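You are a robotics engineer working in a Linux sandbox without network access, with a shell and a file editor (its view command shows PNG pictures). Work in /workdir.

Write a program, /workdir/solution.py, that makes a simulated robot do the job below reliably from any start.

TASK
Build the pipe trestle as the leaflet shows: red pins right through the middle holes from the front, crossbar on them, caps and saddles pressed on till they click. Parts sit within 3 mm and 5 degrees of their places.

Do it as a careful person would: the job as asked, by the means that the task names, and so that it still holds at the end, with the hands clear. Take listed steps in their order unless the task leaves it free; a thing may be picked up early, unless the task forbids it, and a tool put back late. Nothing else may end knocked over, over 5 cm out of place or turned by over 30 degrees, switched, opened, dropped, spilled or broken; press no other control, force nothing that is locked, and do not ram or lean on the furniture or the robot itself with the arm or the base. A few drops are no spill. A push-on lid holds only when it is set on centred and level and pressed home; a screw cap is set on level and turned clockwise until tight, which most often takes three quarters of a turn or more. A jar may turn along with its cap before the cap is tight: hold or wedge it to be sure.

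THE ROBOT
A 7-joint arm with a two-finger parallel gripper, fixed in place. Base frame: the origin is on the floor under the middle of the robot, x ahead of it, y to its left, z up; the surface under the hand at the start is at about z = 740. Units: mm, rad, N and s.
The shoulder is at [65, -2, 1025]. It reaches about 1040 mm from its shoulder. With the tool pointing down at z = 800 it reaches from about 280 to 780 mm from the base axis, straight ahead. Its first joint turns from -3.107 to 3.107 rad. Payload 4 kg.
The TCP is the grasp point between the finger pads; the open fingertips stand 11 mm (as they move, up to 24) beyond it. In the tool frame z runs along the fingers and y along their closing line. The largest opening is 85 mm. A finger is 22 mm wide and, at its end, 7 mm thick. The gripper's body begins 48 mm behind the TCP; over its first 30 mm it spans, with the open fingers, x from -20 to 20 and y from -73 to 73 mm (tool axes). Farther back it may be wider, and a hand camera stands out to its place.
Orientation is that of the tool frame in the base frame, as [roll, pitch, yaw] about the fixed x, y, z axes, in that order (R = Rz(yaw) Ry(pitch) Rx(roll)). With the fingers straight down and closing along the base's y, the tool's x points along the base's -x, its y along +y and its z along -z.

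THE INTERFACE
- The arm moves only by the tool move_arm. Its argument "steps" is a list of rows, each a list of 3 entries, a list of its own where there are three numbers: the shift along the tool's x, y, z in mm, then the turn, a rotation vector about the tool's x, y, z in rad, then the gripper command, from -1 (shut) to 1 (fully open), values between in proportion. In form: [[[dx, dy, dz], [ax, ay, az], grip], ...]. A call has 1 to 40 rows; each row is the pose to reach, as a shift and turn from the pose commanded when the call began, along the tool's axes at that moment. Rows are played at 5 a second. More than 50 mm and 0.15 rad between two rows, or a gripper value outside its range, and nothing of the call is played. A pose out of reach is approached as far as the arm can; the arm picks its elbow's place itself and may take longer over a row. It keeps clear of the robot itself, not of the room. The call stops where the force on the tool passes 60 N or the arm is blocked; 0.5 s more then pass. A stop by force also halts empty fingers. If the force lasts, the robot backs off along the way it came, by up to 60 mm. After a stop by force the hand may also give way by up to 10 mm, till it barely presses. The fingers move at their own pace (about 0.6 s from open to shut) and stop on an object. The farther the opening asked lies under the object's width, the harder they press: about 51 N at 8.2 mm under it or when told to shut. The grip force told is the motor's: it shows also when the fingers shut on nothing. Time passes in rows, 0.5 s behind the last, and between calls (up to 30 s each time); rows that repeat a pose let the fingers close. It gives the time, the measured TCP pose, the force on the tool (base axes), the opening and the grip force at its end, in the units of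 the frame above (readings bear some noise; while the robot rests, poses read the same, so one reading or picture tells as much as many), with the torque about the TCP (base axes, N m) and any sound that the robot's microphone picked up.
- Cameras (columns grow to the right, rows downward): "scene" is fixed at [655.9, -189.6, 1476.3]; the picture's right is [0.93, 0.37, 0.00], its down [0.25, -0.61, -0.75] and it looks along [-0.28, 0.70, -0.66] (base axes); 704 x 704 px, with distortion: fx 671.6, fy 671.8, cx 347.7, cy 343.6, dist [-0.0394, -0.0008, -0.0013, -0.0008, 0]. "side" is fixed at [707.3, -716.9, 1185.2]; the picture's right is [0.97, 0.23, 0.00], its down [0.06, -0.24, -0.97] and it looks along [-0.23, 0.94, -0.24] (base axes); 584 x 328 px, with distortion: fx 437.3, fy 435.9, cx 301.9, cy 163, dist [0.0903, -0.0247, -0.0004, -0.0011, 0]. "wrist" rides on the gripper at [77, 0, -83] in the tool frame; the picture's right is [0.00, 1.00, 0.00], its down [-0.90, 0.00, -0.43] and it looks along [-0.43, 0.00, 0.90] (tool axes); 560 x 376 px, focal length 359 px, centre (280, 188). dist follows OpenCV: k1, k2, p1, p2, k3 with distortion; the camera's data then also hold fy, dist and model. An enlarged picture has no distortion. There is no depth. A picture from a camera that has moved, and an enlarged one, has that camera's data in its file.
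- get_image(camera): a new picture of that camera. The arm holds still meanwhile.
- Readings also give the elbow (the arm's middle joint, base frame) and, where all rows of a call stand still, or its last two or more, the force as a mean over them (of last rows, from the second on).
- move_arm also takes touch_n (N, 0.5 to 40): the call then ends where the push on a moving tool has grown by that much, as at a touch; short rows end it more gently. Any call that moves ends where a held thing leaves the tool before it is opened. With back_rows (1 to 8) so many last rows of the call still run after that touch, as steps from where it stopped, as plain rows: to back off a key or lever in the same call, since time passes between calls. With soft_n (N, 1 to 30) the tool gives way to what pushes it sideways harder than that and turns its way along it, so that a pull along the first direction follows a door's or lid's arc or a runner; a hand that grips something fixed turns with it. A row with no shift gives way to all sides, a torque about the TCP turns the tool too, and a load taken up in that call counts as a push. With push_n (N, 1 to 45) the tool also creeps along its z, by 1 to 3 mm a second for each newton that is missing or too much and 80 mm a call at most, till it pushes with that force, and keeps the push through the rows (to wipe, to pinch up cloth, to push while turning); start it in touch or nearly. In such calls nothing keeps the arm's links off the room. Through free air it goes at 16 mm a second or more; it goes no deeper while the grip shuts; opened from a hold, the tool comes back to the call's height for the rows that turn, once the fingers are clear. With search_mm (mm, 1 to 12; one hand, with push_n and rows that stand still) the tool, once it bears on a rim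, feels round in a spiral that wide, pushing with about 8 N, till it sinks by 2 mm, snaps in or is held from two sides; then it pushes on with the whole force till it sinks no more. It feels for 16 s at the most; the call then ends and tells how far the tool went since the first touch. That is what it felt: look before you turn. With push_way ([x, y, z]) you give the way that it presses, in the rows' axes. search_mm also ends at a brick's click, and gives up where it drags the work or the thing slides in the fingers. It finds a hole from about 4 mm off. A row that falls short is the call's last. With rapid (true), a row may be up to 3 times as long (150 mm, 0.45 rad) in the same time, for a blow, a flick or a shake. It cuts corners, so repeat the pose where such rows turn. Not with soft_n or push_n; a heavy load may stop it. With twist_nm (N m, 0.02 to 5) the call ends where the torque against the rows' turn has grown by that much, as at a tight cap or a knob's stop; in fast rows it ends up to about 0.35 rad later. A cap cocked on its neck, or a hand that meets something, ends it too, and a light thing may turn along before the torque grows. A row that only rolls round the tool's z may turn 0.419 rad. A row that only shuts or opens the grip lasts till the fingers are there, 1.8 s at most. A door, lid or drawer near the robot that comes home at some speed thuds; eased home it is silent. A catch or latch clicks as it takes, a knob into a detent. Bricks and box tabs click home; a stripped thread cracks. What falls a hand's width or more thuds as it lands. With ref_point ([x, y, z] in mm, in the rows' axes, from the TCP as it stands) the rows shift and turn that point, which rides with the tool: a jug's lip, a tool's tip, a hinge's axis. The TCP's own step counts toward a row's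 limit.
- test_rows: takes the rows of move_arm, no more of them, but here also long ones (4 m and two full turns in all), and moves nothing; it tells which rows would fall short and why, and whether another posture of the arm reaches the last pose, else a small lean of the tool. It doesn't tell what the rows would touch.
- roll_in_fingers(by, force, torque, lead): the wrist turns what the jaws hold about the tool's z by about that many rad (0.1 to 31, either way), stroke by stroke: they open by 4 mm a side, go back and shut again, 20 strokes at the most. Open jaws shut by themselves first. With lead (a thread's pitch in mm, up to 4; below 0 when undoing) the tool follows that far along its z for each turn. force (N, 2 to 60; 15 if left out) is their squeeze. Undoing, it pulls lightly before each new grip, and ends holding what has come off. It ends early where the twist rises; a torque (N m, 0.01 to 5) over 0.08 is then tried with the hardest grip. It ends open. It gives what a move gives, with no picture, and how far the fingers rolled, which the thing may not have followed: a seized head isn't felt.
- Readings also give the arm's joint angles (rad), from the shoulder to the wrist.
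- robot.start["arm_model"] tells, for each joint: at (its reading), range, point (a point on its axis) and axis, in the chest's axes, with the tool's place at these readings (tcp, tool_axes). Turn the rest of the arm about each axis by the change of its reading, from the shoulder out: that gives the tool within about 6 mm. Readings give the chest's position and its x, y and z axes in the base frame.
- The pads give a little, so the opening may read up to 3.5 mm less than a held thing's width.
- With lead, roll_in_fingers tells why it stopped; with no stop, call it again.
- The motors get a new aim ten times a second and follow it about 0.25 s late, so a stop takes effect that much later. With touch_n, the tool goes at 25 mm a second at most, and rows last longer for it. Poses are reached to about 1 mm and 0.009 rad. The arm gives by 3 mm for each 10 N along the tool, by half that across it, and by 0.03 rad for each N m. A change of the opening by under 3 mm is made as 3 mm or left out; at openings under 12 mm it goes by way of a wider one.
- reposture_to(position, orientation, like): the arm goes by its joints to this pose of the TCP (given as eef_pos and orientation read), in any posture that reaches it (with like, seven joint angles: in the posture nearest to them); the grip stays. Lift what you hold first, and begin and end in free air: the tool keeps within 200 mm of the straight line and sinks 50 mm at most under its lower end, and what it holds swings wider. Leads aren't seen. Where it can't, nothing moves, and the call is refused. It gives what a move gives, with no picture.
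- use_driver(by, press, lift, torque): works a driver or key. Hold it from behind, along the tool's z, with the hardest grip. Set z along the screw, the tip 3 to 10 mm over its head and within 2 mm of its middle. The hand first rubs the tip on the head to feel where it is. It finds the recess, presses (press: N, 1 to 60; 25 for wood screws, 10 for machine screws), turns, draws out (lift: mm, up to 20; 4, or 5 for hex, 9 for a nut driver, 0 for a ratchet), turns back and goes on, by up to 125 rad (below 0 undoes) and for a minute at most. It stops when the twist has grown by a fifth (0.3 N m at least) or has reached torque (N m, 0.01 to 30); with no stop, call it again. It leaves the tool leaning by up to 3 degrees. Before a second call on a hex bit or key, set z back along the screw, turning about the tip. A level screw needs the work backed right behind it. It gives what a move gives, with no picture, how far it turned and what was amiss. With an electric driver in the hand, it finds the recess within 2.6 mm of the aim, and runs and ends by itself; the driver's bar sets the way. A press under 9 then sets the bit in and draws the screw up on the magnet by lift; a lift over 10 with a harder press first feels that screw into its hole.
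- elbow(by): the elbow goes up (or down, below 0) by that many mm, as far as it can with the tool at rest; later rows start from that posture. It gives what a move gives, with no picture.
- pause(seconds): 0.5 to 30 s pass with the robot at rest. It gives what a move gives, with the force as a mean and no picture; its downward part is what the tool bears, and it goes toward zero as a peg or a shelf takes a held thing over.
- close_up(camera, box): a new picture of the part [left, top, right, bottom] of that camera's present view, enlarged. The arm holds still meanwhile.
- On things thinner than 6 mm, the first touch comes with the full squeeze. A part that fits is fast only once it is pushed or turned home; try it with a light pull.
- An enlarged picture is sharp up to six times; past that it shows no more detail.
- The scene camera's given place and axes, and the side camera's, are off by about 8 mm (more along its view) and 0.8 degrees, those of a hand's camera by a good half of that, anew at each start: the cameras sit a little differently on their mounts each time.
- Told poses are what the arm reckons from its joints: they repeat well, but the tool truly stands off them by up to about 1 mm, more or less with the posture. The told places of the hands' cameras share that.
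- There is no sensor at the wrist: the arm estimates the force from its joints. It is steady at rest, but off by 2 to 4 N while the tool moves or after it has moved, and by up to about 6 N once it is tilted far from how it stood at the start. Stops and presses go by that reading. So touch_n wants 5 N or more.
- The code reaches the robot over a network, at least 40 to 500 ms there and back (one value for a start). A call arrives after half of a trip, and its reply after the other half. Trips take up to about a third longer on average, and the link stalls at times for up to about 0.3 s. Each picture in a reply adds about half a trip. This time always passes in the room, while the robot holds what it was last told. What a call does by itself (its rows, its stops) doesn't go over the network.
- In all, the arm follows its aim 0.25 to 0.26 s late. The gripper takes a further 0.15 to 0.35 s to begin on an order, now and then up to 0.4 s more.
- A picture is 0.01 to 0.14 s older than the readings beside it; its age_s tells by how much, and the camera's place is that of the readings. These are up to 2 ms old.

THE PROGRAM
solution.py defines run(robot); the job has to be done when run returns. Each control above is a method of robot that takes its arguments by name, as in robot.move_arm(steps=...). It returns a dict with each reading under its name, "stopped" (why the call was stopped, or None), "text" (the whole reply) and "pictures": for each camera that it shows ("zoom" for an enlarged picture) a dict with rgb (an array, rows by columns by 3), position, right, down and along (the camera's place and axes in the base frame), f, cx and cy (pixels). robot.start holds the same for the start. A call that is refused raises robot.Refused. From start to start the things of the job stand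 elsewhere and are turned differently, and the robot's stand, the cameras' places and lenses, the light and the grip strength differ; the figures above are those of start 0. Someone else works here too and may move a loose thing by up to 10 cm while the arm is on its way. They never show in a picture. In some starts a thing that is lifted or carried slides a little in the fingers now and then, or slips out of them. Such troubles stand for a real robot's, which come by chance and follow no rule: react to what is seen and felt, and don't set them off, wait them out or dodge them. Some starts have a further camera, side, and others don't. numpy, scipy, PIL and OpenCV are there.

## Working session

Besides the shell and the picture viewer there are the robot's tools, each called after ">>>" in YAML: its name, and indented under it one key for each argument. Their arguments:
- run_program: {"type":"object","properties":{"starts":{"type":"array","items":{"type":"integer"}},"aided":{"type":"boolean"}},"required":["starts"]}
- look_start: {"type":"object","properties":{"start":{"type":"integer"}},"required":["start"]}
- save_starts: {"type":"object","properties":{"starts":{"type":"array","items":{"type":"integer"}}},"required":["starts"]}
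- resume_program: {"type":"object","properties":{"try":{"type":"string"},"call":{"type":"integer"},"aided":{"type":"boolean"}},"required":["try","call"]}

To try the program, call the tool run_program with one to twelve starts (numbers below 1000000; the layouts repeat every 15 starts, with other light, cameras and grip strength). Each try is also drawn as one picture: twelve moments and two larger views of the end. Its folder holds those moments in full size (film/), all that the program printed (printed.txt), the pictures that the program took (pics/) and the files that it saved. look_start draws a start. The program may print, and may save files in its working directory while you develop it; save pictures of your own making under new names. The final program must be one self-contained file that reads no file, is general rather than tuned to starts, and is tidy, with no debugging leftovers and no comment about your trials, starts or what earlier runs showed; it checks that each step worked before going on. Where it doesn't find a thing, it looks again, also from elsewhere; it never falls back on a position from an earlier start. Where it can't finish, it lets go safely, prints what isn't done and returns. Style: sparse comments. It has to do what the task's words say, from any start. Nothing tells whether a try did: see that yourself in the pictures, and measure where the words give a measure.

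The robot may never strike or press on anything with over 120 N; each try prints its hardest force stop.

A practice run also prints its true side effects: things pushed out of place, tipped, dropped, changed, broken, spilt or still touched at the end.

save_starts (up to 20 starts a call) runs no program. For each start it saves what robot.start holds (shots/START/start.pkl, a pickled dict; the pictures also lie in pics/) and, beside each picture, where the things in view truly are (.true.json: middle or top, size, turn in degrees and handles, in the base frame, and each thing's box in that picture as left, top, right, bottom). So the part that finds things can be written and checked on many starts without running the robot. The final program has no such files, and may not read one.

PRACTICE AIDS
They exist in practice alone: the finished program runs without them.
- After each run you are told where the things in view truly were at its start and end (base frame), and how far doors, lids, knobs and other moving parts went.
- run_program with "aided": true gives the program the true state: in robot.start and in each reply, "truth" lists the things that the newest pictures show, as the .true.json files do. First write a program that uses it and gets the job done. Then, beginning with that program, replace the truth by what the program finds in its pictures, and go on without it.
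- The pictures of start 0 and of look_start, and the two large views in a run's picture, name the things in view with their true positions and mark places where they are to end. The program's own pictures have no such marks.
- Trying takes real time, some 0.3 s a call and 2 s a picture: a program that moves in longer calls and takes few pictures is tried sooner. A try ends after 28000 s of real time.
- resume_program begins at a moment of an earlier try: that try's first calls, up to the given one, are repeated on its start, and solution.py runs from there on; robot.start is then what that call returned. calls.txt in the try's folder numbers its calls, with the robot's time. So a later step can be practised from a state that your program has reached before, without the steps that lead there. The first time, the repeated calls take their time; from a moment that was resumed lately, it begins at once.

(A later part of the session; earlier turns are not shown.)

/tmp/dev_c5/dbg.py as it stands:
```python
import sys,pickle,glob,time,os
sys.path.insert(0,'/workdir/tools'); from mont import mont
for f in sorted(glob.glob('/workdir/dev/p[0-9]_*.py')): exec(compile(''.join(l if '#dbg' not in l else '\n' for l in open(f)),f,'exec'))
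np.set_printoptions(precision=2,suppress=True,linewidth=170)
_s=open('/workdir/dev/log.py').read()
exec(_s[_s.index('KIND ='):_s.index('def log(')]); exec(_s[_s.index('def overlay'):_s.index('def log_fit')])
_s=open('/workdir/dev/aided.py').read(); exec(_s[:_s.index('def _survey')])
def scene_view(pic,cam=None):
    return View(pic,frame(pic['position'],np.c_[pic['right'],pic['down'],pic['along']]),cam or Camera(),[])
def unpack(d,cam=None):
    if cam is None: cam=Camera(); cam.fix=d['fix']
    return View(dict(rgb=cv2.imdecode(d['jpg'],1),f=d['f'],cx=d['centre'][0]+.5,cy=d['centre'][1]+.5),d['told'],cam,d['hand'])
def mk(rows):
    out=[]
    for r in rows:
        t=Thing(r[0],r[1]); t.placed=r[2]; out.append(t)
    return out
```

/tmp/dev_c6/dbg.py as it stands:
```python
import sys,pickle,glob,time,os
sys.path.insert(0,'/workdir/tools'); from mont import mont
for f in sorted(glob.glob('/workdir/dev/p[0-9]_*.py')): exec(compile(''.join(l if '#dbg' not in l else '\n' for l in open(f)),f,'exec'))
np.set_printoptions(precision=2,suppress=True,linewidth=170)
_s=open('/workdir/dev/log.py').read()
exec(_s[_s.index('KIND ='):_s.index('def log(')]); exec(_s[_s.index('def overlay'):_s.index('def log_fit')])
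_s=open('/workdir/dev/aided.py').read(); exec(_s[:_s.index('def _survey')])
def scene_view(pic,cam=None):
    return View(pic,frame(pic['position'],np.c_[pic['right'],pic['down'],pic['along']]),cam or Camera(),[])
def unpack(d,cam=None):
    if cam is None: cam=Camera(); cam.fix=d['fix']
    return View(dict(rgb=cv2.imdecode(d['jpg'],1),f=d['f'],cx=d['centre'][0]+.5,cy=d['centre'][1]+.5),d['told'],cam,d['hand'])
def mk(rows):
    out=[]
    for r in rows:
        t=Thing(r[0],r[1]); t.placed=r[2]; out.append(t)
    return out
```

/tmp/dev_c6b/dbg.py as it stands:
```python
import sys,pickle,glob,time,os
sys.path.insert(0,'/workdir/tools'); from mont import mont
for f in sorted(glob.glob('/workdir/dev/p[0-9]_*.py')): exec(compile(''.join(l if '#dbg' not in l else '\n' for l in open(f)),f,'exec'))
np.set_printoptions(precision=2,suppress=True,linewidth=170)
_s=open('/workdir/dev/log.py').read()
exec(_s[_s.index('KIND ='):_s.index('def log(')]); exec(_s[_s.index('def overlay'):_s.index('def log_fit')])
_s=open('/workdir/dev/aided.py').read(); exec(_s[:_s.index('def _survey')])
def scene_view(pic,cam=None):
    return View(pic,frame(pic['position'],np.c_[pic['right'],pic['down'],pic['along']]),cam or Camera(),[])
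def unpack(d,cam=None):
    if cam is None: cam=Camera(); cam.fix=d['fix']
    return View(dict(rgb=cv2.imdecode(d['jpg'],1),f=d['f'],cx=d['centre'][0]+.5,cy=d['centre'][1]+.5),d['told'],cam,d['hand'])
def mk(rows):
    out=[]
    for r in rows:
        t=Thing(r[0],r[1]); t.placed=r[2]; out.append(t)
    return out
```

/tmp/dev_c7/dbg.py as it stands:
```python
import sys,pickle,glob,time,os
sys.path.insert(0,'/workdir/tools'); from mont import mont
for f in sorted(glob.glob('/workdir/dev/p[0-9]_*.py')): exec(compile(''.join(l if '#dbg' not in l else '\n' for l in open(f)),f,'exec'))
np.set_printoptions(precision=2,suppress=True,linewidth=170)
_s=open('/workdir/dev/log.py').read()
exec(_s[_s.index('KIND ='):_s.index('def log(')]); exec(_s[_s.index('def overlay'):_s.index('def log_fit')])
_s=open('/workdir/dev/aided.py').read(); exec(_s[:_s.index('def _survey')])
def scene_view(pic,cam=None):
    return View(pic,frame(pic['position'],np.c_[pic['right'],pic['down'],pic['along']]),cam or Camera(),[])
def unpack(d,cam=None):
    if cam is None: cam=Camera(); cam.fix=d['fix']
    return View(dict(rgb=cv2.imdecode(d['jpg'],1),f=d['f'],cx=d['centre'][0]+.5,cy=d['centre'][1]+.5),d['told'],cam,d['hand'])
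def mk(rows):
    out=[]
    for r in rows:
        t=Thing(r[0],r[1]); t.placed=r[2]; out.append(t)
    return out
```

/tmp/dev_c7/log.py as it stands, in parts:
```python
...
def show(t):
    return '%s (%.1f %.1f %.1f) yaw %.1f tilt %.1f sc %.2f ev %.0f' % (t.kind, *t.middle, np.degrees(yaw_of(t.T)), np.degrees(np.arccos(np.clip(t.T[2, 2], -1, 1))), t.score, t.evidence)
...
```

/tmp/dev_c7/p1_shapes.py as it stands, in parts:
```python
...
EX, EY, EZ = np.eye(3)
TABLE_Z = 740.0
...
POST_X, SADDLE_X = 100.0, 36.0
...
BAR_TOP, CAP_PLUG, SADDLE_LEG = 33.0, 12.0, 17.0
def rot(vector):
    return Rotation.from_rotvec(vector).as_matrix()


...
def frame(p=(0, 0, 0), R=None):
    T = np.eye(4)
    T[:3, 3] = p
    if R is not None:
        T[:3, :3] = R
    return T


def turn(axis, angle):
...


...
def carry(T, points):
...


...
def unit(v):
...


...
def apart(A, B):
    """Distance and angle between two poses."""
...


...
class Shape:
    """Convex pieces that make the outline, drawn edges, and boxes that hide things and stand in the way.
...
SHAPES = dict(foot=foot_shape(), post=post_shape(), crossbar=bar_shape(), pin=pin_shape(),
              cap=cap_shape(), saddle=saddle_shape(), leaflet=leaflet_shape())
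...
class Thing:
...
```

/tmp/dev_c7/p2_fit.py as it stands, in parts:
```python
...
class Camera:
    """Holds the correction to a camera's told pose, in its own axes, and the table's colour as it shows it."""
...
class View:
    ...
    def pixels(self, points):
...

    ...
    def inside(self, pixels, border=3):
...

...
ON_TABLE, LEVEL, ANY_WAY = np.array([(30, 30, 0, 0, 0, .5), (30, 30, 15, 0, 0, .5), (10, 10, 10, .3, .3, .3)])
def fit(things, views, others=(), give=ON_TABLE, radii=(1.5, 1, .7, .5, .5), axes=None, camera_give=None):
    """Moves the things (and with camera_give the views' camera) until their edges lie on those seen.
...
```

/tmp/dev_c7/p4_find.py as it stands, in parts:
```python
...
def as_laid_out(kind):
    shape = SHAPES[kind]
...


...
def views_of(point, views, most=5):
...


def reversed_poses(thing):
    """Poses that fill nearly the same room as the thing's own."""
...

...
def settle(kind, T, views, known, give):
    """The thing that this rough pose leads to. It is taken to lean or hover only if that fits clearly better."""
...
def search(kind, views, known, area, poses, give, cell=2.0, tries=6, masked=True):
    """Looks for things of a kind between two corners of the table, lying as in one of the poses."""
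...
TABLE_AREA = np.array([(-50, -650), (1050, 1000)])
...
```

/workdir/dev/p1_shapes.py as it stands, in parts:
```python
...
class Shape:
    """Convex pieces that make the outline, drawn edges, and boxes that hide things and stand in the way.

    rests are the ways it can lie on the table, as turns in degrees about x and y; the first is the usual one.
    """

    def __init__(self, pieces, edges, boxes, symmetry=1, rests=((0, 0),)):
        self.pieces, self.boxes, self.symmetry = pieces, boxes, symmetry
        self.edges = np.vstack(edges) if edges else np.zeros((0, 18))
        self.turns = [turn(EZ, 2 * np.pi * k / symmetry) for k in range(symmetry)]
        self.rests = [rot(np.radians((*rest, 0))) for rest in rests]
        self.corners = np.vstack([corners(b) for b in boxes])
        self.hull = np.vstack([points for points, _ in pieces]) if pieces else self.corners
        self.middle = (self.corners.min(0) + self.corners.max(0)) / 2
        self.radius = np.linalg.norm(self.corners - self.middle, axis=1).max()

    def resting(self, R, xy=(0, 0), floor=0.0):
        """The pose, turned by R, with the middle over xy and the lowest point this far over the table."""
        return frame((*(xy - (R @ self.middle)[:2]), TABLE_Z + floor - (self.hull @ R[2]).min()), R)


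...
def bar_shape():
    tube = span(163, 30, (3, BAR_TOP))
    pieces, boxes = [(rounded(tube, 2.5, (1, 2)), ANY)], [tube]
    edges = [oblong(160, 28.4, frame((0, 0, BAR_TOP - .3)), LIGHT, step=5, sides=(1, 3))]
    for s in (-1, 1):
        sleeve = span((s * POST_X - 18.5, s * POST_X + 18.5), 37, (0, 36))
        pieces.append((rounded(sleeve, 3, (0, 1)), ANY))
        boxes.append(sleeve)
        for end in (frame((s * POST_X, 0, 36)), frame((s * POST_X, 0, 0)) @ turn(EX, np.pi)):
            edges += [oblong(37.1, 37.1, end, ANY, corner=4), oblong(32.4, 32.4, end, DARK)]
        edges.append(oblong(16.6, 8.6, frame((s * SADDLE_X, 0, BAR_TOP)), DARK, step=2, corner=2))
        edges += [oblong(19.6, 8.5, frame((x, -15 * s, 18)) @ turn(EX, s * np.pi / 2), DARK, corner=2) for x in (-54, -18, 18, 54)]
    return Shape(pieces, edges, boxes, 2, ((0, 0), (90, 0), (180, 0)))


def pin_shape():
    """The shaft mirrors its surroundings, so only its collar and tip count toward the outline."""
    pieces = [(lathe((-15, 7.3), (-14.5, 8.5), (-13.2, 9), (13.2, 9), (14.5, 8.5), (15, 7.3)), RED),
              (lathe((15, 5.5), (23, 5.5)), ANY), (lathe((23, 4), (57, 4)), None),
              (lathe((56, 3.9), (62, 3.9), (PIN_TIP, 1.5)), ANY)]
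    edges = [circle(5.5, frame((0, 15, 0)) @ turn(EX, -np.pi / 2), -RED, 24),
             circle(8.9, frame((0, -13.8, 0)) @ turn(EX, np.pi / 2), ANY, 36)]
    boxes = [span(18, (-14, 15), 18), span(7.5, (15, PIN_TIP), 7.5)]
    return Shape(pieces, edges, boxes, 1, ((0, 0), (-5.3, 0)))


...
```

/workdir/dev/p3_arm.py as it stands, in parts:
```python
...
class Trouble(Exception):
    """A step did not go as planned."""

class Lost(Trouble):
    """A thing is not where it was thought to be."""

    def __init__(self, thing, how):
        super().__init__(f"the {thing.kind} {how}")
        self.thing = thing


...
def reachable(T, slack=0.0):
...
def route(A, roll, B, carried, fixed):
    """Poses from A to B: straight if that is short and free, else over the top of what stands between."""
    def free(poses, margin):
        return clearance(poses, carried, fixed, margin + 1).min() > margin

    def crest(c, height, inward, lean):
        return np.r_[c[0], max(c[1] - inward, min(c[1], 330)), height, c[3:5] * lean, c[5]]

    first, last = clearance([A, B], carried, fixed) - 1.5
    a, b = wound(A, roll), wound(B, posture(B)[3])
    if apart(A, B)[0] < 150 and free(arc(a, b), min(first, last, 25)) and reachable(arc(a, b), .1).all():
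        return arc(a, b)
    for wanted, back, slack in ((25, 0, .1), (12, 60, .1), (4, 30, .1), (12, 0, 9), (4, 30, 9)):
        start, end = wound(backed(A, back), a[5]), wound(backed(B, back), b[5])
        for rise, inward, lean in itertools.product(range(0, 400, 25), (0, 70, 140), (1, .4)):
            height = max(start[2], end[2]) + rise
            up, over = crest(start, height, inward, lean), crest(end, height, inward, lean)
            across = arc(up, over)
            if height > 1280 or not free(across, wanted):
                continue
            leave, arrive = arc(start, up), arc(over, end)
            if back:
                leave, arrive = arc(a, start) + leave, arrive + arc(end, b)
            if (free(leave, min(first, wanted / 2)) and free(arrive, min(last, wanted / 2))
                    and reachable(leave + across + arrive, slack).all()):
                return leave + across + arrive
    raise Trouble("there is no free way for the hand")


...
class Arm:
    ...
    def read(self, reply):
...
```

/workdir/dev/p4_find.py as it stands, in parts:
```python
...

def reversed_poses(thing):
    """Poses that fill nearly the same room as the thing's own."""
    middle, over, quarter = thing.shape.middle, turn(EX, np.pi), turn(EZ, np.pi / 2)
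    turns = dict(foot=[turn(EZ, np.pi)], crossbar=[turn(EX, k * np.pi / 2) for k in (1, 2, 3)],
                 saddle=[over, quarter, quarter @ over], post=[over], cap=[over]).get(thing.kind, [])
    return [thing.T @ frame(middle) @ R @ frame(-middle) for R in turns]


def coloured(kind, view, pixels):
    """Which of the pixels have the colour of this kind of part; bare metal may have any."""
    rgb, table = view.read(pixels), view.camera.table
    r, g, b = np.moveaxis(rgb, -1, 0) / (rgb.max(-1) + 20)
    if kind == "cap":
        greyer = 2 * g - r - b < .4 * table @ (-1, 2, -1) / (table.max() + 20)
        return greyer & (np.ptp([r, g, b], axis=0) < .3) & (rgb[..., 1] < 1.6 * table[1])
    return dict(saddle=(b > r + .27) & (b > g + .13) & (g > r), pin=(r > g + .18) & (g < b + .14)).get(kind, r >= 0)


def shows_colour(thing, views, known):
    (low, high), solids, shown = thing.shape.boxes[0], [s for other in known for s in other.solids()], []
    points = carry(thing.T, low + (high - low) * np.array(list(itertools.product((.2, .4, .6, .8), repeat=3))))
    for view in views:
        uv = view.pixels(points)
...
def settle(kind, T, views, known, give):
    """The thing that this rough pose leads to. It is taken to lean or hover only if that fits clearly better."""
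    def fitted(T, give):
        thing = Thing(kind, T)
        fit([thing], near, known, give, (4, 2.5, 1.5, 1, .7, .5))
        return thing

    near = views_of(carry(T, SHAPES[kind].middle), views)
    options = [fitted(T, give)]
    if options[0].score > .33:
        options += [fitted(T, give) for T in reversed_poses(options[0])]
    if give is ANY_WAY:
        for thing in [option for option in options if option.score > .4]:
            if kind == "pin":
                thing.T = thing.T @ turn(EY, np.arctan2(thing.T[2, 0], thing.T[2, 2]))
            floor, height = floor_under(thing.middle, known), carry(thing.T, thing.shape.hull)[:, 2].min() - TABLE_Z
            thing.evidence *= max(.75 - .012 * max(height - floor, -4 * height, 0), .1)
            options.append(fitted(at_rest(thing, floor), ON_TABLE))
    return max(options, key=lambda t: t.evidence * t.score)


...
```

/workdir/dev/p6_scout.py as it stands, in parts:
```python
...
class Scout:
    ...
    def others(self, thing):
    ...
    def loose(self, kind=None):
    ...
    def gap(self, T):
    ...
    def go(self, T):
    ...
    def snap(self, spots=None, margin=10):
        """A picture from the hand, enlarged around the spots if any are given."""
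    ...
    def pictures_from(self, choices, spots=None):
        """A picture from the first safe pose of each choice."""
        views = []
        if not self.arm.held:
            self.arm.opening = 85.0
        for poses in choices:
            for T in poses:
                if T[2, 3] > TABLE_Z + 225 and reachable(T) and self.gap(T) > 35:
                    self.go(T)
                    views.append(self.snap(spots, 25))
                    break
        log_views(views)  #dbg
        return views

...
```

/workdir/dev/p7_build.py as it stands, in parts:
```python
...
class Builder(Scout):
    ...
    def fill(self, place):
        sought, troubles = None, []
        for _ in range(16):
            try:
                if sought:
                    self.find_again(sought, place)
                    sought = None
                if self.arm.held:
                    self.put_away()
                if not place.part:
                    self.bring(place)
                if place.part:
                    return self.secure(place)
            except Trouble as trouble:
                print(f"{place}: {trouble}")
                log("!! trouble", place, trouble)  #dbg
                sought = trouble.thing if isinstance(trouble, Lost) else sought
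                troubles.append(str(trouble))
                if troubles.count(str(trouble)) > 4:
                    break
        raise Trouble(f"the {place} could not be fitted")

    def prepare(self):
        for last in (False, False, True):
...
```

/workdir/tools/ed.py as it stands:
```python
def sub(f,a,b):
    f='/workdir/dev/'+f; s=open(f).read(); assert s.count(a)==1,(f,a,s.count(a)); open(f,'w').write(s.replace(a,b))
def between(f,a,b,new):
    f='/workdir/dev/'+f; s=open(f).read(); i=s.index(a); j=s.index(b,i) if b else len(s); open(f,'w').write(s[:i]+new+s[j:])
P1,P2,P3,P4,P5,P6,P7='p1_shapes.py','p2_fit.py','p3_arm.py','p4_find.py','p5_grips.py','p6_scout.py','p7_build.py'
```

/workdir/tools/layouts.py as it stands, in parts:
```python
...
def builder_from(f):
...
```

View /tmp/a.png

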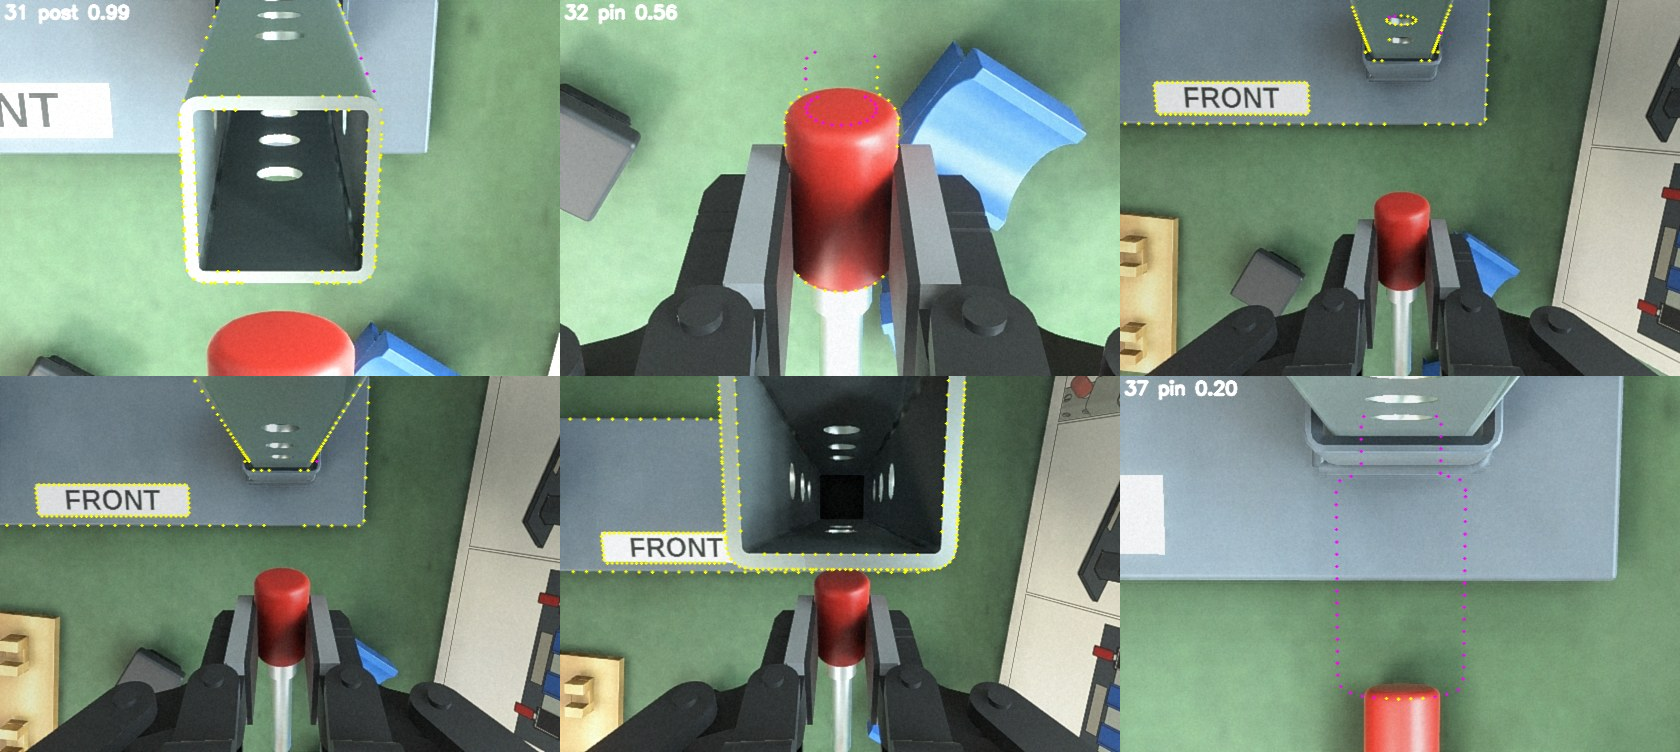

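```bash
cd /workdir && grep -E "search pin|thing pin" runs/022_start117/log.txt | cut -c1-220; cat > /tmp/t14.py <<'P'
exec(open('/workdir/dev/dbg.py').read()); exec(open('/workdir/tools/layouts.py').read())
for f in sorted(glob.glob('/workdir/runs/0[12][92]_*/scan1.pkl')):
    b,P,views=builder_from(f); out=[]
    for p in b.loose('pin'):
        near=views_of(p.middle,views); o=[]
        for T in (p.T,p.T@turn(EZ,np.pi)):
            t=Thing('pin',T); fit([t],near,b.others(p),ON_TABLE,(4,2.5,1.5,1,.7,.5)); o.append('%.2f/%.0f'%(t.score,t.evidence))
        out.append(' vs '.join(o))
    print(f.split('/')[-2],out)
P
python3 /tmp/t14.py
```

```text
[41] search pin 0.65/0.79/97 0.63/0.88/85 0.53/0.76/88 0.52/0.71/85 0.50/0.30/-43 0.46/0.27/-52 best pin (496.8 189.5 755.0) yaw -51.7 tilt 0.0 sc 0.79 ev 97
[41] thing pin (496.8 189.5 755.0) yaw -51.7 tilt 0.0 sc 0.79 ev 97
[41] thing pin (491.5 108.3 755.0) yaw 129.1 tilt 0.0 sc 0.76 ev 89
[153] search pin 0.57/0.49/11 0.43/0.35/-23 0.36/0.30/-45 0.36/0.21/-61 0.35/0.31/-34 0.34/0.28/-37 best pin (619.6 338.8 755.0) yaw -132.9 tilt 0.0 sc 0.49 ev 11
[153] search pin 0.71/0.86/124 0.68/0.86/125 0.56/0.77/99 0.54/0.76/96 0.45/0.84/85 0.44/0.82/81 0.43/0.83/84 0.42/0.38/-20 0.39/0.38/-18 0.39/0.32/-27 0.39/0.33/-37 0.37/0.30/-39 best pin (622.0 337.2 749.0) yaw -134.6 
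[159] thing pin (409.3 265.1 847.0) yaw 45.7 tilt 0.0 sc 1.00 ev 34
[159] thing pin (621.7 337.2 749.0) yaw -134.7 tilt 0.0 sc 0.90 ev 119
012_start14 ['0.83/91 vs 0.72/75', '0.84/76 vs 0.68/48']
012_start2 ['0.80/64 vs 0.69/42', '0.84/66 vs 0.64/32']
012_start4 ['0.77/85 vs 0.73/71', '0.83/81 vs 0.77/56']
019_start105 ['0.86/123 vs 0.73/95', '0.83/120 vs 0.68/86']
019_start106 ['0.77/48 vs 0.64/30', '0.79/30 vs 0.68/21']
019_start107 ['0.78/61 vs 0.70/43', '0.80/59 vs 0.68/39']
019_start108 ['0.74/33 vs 0.51/11', '0.72/25 vs 0.58/14']
019_start109 ['0.83/83 vs 0.73/53', '0.82/84 vs 0.71/62']
019_start111 ['0.76/78 vs 0.63/51', '0.81/59 vs 0.64/30']
019_start112 ['0.74/53 vs 0.59/28', '0.78/48 vs 0.61/25']
022_start110 ['0.83/75 vs 0.69/56', '0.78/54 vs 0.63/28']
022_start113 ['0.81/93 vs 0.66/65', '0.75/57 vs 0.65/39']
022_start114 ['0.84/88 vs 0.74/75', '0.81/82 vs 0.69/70']
022_start115 ['0.79/93 vs 0.60/48', '0.77/64 vs 0.57/27']
022_start116 ['0.85/113 vs 0.72/83', '0.88/100 vs 0.69/65']
022_start117 ['0.80/99 vs 0.72/86', '0.74/83 vs 0.84/108']
022_start118 ['0.77/64 vs 0.62/40', '0.80/67 vs 0.62/40']
022_start119 ['0.76/72 vs 0.69/65', '0.79/70 vs 0.71/58']
022_start170 ['0.85/66 vs 0.70/45', '0.82/72 vs 0.66/43']
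```

```bash
cd /workdir && cat > /tmp/t14.py <<'P'
exec(open('/workdir/dev/dbg.py').read()); exec(open('/workdir/tools/layouts.py').read())
def shaft_contrast(T, views):
    axis, found = carry(T, np.outer(np.arange(20, 62, 3), EY)), [0]
    for view in views:
        side = 7 * unit(np.cross(T[:3, 1], axis - view.T[:3, 3]))
        uv = view.pixels(np.stack([axis - side, axis, axis + side]))
        steps = np.linalg.norm(np.diff(view.read(uv), axis=0), axis=2).min(0)
        found += list(steps[view.inside(uv).all(0)])
    return np.median(found)
def flip(T): return frame(T[:3,3],rot(EZ*np.pi)@T[:3,:3])
out=[]
for f in sorted(glob.glob('/workdir/runs/0*/scan1.pkl'))[-75:]:
    b,P,views=builder_from(f)
    for p in b.loose('pin'):
        near=views_of(p.middle,views); out.append((shaft_contrast(p.T,near),shaft_contrast(flip(p.T),near),f.split('/')[-2]))
out.sort(key=lambda o:o[0]/(o[1]+1)); print(len(out)); print([('%.0f'%a,'%.0f'%b,c) for a,b,c in out[:8]]); print(np.percentile([o[0] for o in out],(5,50)),np.percentile([o[1] for o in out],(50,95)))
for f in sorted(glob.glob('/workdir/runs/0*/study*.pkl')):
    d=pickle.load(open(f,'rb'))
    if d['part'][0]=='pin' and d['found']:
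        cam=Camera(); cam.fix=d['fix']; views=[unpack(v,cam) for v in d['views']]; T=d['found'][0]
        print(f[14:],'%.0f %.0f'%(shaft_contrast(T,views),shaft_contrast(flip(T),views)),end=' | ')
P
python3 /tmp/t14.py
```

```text
92
[('4', '67', '022_start117'), ('16', '5', '022_start116'), ('33', '5', '022_start116'), ('79', '12', '013_start26'), ('21', '2', '019_start108'), ('78', '11', '015_start41'), ('96', '13', '014_start17'), ('64', '8', '015_start42')]
[30.28 64.87] [3.4  9.33]
017_start14/study1.pkl 124 10 | 018_start3/study1.pkl 181 3 | 018_start38/study1.pkl 116 4 | 018_start41/study9.pkl 167 2 | 018_start7/study2.pkl 200 4 | 019_start108/study2.pkl 134 2 | 019_start108/study3.pkl 141 4 | 019_start108/study4.pkl 217 6 | 019_start111/study1.pkl 221 5 | 019_start111/study2.pkl 18 2 | 022_start117/study1.pkl 232 3 | 
```

```bash
cd /workdir && cat > /tmp/t15.py <<'P'
exec(open('/workdir/dev/dbg.py').read()); exec(open('/workdir/tools/layouts.py').read())
def stands_out(points, aside, views):
    steps = []
    for view in views:
        uv = view.pixels(np.stack([points - aside, points, points + aside]))
        steps += list(np.linalg.norm(np.diff(view.read(uv), axis=0), axis=2).min(0)[view.inside(uv).all(0)])
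    return np.mean(steps) if steps else -1
for f in sorted(glob.glob('/workdir/runs/%s*/study*.pkl'%sys.argv[1])):
    d=pickle.load(open(f,'rb'))
    if d['part'][0]=='crossbar' and d['found'] and abs(d['found'][0][2,2])<.5:
        cam=Camera(); cam.fix=d['fix']; views=[unpack(v,cam) for v in d['views']]; bar=Thing('crossbar',d['found'][0]); o=[]
        for T in (bar.T,reversed_poses(bar)[1]):
            pts=carry(T,[(s*SADDLE_X+x,y,BAR_TOP) for s in (-1,1) for x in (-4,0,4) for y in np.arange(-4,5)])
            o.append(' '.join('%.2f:%.0f'%(unit(v.T[:3,3]-bar.middle)@T[:3,2],stands_out(pts,T[:3,0]*16,[v])) for v in views if unit(v.T[:3,3]-bar.middle)@T[:3,2]>.15))
        print(f[14:],' | '.join(o))
P
python3 /tmp/t15.py 0
```

```text
018_start3/study2.pkl 0.27:2 | 0.25:35
018_start38/study2.pkl 0.19:2 | 0.32:41
018_start38/study4.pkl 0.28:17 | 0.27:3
018_start7/study3.pkl 0.28:47 | 0.27:2
018_start7/study4.pkl 0.32:55 | 0.17:5
019_start105/study3.pkl 0.39:50 0.48:72 | 
022_start113/study1.pkl 0.20:3 | 0.31:60
022_start113/study11.pkl 0.23:4 | 0.30:63
022_start113/study12.pkl 0.27:2 | 0.27:55
022_start113/study3.pkl 0.24:2 | 0.30:77
022_start113/study7.pkl 0.24:3 | 0.30:61
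022_start113/study9.pkl 0.23:3 | 0.30:28
```

```bash
cd /workdir && cat > /tmp/e6.py <<'P'
exec(open('/workdir/tools/ed.py').read())
sub(P1, '''    rests are the ways it can lie on the table, as turns in degrees about x and y; the first is the usual one.
    """

    def __init__(self, pieces, edges, boxes, symmetry=1, rests=((0, 0),)):
        self.pieces, self.boxes, self.symmetry = pieces, boxes, symmetry
''', '''    rests are the ways it can lie on the table, as turns in degrees about x and y; the first is the usual one.
    mark holds points that stand out from what lies a distance to either side along x, and that distance.
    """

    def __init__(self, pieces, edges, boxes, symmetry=1, rests=((0, 0),), mark=None):
        self.pieces, self.boxes, self.symmetry, self.mark = pieces, boxes, symmetry, mark
''')
sub(P1, '''    return Shape(pieces, edges, boxes, 2, ((0, 0), (90, 0), (180, 0)))
''', '''    slots = [(s * SADDLE_X + x, y, BAR_TOP) for s in (-1, 1) for x in (-4, 0, 4) for y in range(-4, 5)]
    return Shape(pieces, edges, boxes, 2, ((0, 0), (90, 0), (180, 0)), (slots, 16))
''')
sub(P1, '''    return Shape(pieces, edges, boxes, 1, ((0, 0), (-5.3, 0)))''', '''    return Shape(pieces, edges, boxes, 1, ((0, 0), (-5.3, 0)), (np.outer(range(20, 62, 3), EY), 8))''')
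between(P4, 'def reversed_poses', 'def coloured', '''def reversed_poses(thing):
    """Poses that show nearly the same outline as the thing's own."""
    if thing.kind == "pin":
        return [frame(thing.body, rot(EZ * np.pi) @ thing.T[:3, :3])]
    middle, over, quarter = thing.shape.middle, turn(EX, np.pi), turn(EZ, np.pi / 2)
    turns = dict(foot=[turn(EZ, np.pi)], crossbar=[turn(EX, k * np.pi / 2) for k in (1, 2, 3)],
                 saddle=[over, quarter, quarter @ over], post=[over], cap=[over]).get(thing.kind, [])
    return [thing.T @ frame(middle) @ R @ frame(-middle) for R in turns]


def shows_mark(thing, views):
    """How plainly a pin's shaft or the crossbar's top slots show where this pose has them, from 0.3 to 1."""
    points, steps = carry(thing.T, thing.shape.mark[0]), []
    aside = thing.T[:3, 0] * thing.shape.mark[1]
    for view in views:
        if unit(view.T[:3, 3] - thing.middle) @ thing.T[:3, 2] > .18:
            uv = view.pixels(np.stack([points - aside, points, points + aside]))
            steps += list(np.linalg.norm(np.diff(view.read(uv), axis=0), axis=2).min(0)[view.inside(uv).all(0)])
    return np.interp(np.median(steps) if thing.kind == "pin" else np.mean(steps), (4, 14), (.3, 1)) if len(steps) > 4 else .7


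''')
sub(P4, '''    return max(options, key=lambda t: t.evidence * t.score)
''', '''    for thing in options if SHAPES[kind].mark else ():
        thing.evidence *= shows_mark(thing, near)
    return max(options, key=lambda t: t.evidence * t.score)
''')
sub(P3, '''class Lost(Trouble):''', '''class NoWay(Trouble):
    """The hand cannot get there from where it is."""


class Lost(Trouble):''')
sub(P3, '''    def crest(c, height, inward, lean):
        return np.r_[c[0], max''', '''    def crest(c, height, inward, lean, bearing):
        return np.r_[min(c[0], bearing), max''')
sub(P3, '''        for rise, inward, lean in itertools.product(range(0, 400, 25), (0, 70, 140), (1, .4)):
            height = max(start[2], end[2]) + rise
            up, over = crest(start, height, inward, lean), crest(end, height, inward, lean)
''', '''        for rise, *course in itertools.product(range(0, 400, 25), (0, 70, 140), (1, .4), bearings):
            height = max(start[2], end[2]) + rise
            up, over = crest(start, height, *course), crest(end, height, *course)
''')
sub(P3, '''    for wanted, back, slack in (''', '''    bearings = [np.pi] + [bearing for bearing in (1.35, 1.15) if bearing < max(a[0], b[0])]
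    for wanted, back, slack in (''')
sub(P3, '''    raise Trouble("there is no free way for the hand")''', '''    raise NoWay("there is no free way for the hand")''')
sub(P6, '''            for T in poses:
                if T[2, 3] > TABLE_Z + 225 and reachable(T) and self.gap(T) > 35:
                    self.go(T)
                    views.append(self.snap(spots, 25))
                    break
''', '''            safe = (T for T in poses if T[2, 3] > TABLE_Z + 225 and reachable(T) and self.gap(T) > 35)
            for T in itertools.islice(safe, 3):
                with contextlib.suppress(NoWay):
                    self.go(T)
                    views.append(self.snap(spots, 25))
                    break
''')
sub(P7, '''        for _ in range(16):''', '''        for _ in range(24):''')
sub(P7, '''> 4:
                    break
        raise Trouble(f"the {place} could not''', '''> (7 if isinstance(trouble, Lost) else 4):
                    break
        raise Trouble(f"the {place} could not''')
P
python3 /tmp/e6.py && cat > /tmp/t16.py <<'P'
exec(open('/workdir/dev/dbg.py').read()); exec(open('/workdir/tools/layouts.py').read())
for f in sorted(glob.glob('/workdir/runs/0*/study*.pkl')):
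    d=pickle.load(open(f,'rb'))
    if d['part'][0] in ('crossbar','pin') and d['found']:
        cam=Camera(); cam.fix=d['fix']; views=[unpack(v,cam) for v in d['views']]; th=mk(d['things']); T=d['found'][0]; kind=d['part'][0]
        o=[]
        for T0 in [T]+reversed_poses(Thing(kind,T))[1 if kind=='crossbar' else 0:][:1]:
            t=settle(kind,T0,views,th,ANY_WAY); o.append('%.0f° t%.0f %.2f/%.0f m%.2f'%(np.degrees(min(apart(T@S,t.T)[1] for S in t.shape.turns)),np.degrees(np.arccos(np.clip(t.T[2,2],-1,1))),t.score,t.evidence,shows_mark(t,views)))
        print(f[14:-4],kind[:3],' | '.join(o))
b,P,views=builder_from('/workdir/runs/022_start117/scan1.pkl'); b.things=[t for t in b.things if t.kind!='pin']
for t in search('pin',views,b.things,TABLE_AREA,as_laid_out('pin'),ON_TABLE): print(show(t))
P
python3 /tmp/t16.py
```

```text
017_start14/study1 pin 0° t9 0.94/85 m1.00 | 8° t1 0.72/45 m1.00
017_start14/study2 cro 0° t22 0.85/385 m1.00 | 0° t22 0.85/384 m1.00
017_start14/study3 cro 0° t22 0.83/373 m1.00 | 0° t22 0.83/374 m1.00
017_start14/study4 cro 0° t22 0.82/348 m1.00 | 0° t22 0.82/349 m1.00
017_start14/study5 cro 0° t22 0.81/351 m1.00 | 0° t22 0.81/353 m1.00
018_start3/study1 pin 0° t0 0.91/101 m1.00 | 0° t0 0.91/101 m1.00
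018_start3/study2 cro 180° t90 0.83/275 m1.00 | 180° t90 0.83/276 m1.00
018_start38/study1 pin 0° t0 0.86/72 m1.00 | 0° t0 0.85/69 m1.00
018_start38/study2 cro 180° t90 0.73/207 m1.00 | 180° t90 0.73/206 m1.00
018_start38/study3 cro 0° t180 0.65/140 m0.70 | 0° t180 0.65/139 m0.70
018_start38/study4 cro 0° t90 0.73/254 m1.00 | 0° t90 0.72/252 m1.00
018_start41/study9 pin 0° t6 0.91/64 m1.00 | 0° t6 0.90/63 m1.00
018_start7/study2 pin 0° t0 0.86/92 m1.00 | 0° t0 0.85/91 m1.00
018_start7/study3 cro 0° t90 0.77/295 m1.00 | 0° t90 0.77/295 m1.00
018_start7/study4 cro 0° t90 0.79/285 m1.00 | 0° t90 0.79/285 m1.00
019_start105/study3 cro 0° t68 0.77/272 m1.00 | 0° t68 0.77/272 m1.00
019_start105/study4 cro 0° t0 0.88/552 m1.00 | 0° t0 0.88/553 m1.00
019_start108/study2 pin 0° t0 0.95/77 m1.00 | 0° t0 0.95/77 m1.00
019_start108/study3 pin 0° t0 0.92/79 m1.00 | 0° t0 0.93/81 m1.00
019_start108/study4 pin 0° t8 0.89/78 m1.00 | 0° t7 0.90/79 m1.00
019_start111/study1 pin 0° t0 0.78/82 m1.00 | 0° t0 0.78/80 m1.00
019_start111/study2 pin 2° t4 0.93/20 m1.00 | 2° t4 0.95/20 m1.00
022_start113/study1 cro 180° t90 0.76/262 m1.00 | 180° t90 0.77/263 m1.00
022_start113/study10 cro 0° t180 0.71/168 m0.70 | 0° t180 0.71/169 m0.70
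022_start113/study11 cro 180° t90 0.75/254 m1.00 | 180° t90 0.75/253 m1.00
022_start113/study12 cro 180° t90 0.76/265 m1.00 | 180° t90 0.77/266 m1.00
022_start113/study13 cro 0° t180 0.78/198 m0.70 | 0° t180 0.78/197 m0.70
022_start113/study2 cro 0° t180 0.73/184 m0.70 | 0° t180 0.73/183 m0.70
022_start113/study3 cro 180° t90 0.76/262 m1.00 | 180° t90 0.76/261 m1.00
022_start113/study4 cro 0° t180 0.81/137 m0.70 | 0° t180 0.80/136 m0.70
022_start113/study5 cro 0° t180 0.64/125 m0.70 | 0° t180 0.64/126 m0.70
022_start113/study6 cro 0° t180 0.73/181 m0.70 | 0° t180 0.73/181 m0.70
022_start113/study7 cro 180° t90 0.76/258 m1.00 | 180° t90 0.76/257 m1.00
022_start113/study8 cro 0° t180 0.77/197 m0.70 | 0° t180 0.78/197 m0.70
022_start113/study9 cro 180° t90 0.77/271 m1.00 | 180° t90 0.77/270 m1.00
022_start117/study1 pin 0° t0 0.89/115 m1.00 | 0° t0 0.89/116 m1.00
pin (534.3 142.4 755.0) yaw -52.0 tilt 0.0 sc 0.85 ev 112
pin (496.9 189.7 755.0) yaw -51.7 tilt 0.0 sc 0.82 ev 109
```

```bash
cd /workdir && python3 tools/build.py dev && wc -l solution.py && python3 -c "import ast;ast.parse(open('solution.py').read())" && cat tools/build.py && cat tools/drops.sh
```

```text
dev 1897 lines
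1897 solution.py
#!/usr/bin/env python3
"""build.py [final|dev|aided]"""
import sys,glob,re
mode=sys.argv[1] if len(sys.argv)>1 else 'dev'
src=''.join(open(f).read() for f in sorted(glob.glob('/workdir/dev/p[0-9]_*.py')))
if mode=='final':
    src=''.join(l for l in src.splitlines(True) if '#dbg' not in l)
else:
    src+='\n\n'+open('/workdir/dev/log.py').read()
    for extra in sys.argv[2:]: src+='\n\n'+open('/workdir/dev/'+extra+'.py').read()
compile(src,'solution.py','exec')
open('/workdir/solution.py','w').write(src); print(mode,len(src.splitlines()),'lines')
#!/bin/bash
# drops.sh RUN : what happened after each drop
for d in /workdir/runs/$1_start*; do echo "== $(basename $d) $(tail -n 1 $d/log.txt) $(grep -E 'Stopped|built|Error' $d/printed.txt | head -1)"; python3 - $d/log.txt <<'P'
import re,sys
out=[]
for l in open(sys.argv[1]):
    n=l.split()[0]
    m=re.search(r'!! DROP (\w+) \[(.*)\]',l)
    if m: out.append('\n  %sDROP %s@%s'%(n,m[1],','.join(m[2].replace('.','').split()))); continue
    m=re.search(r'study#(\d+) (\w+) \[(.*?)\] -> (\w+ \((.*?)\) yaw \S+ tilt (\S+) sc (\S+)|None)',l)
    if m: out.append('st%s:'%m[1]+('%s/t%.0f/%s'%(','.join('%.0f'%float(v) for v in m[5].split()),float(m[6]),m[7]) if m[5] else 'x')); continue
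    m=re.search(r'!! trouble (?:left |right )?(\w+) (.*)',l)
    if m: out.append(n+('SLIP' if 'slipped' in m[2] else '<'+m[2].replace('the '+m[1]+' ','')+'>')); continue
    m=re.search(r'plan .* cost (\S+) rests (\d+) direct False',l)
    if m: out.append('R%.0f'%float(m[1])); continue
    m=re.search(r'misfit (?:left |right )?(\w+) short (\S+) aside (\S+) askew (\S+) score (\S+) clicked (\w)',l)
    if m: out.append(m[1][:3]+('' if abs(float(m[2]))<2.5 and float(m[3])<3 and float(m[5])>.65 else '(%.0f %.0f %s)'%(float(m[2]),float(m[3]),m[5]))); continue
    m=re.search(r'^(\[\d+\]) left (\D*) (\S+) ',l)
    if m and float(m[3])>6: out.append('STOP%.0f'%float(m[3])); continue
    if 'untwisted' in l: out.append('UNTWIST')
print('  '+' '.join(out))
P
done
```

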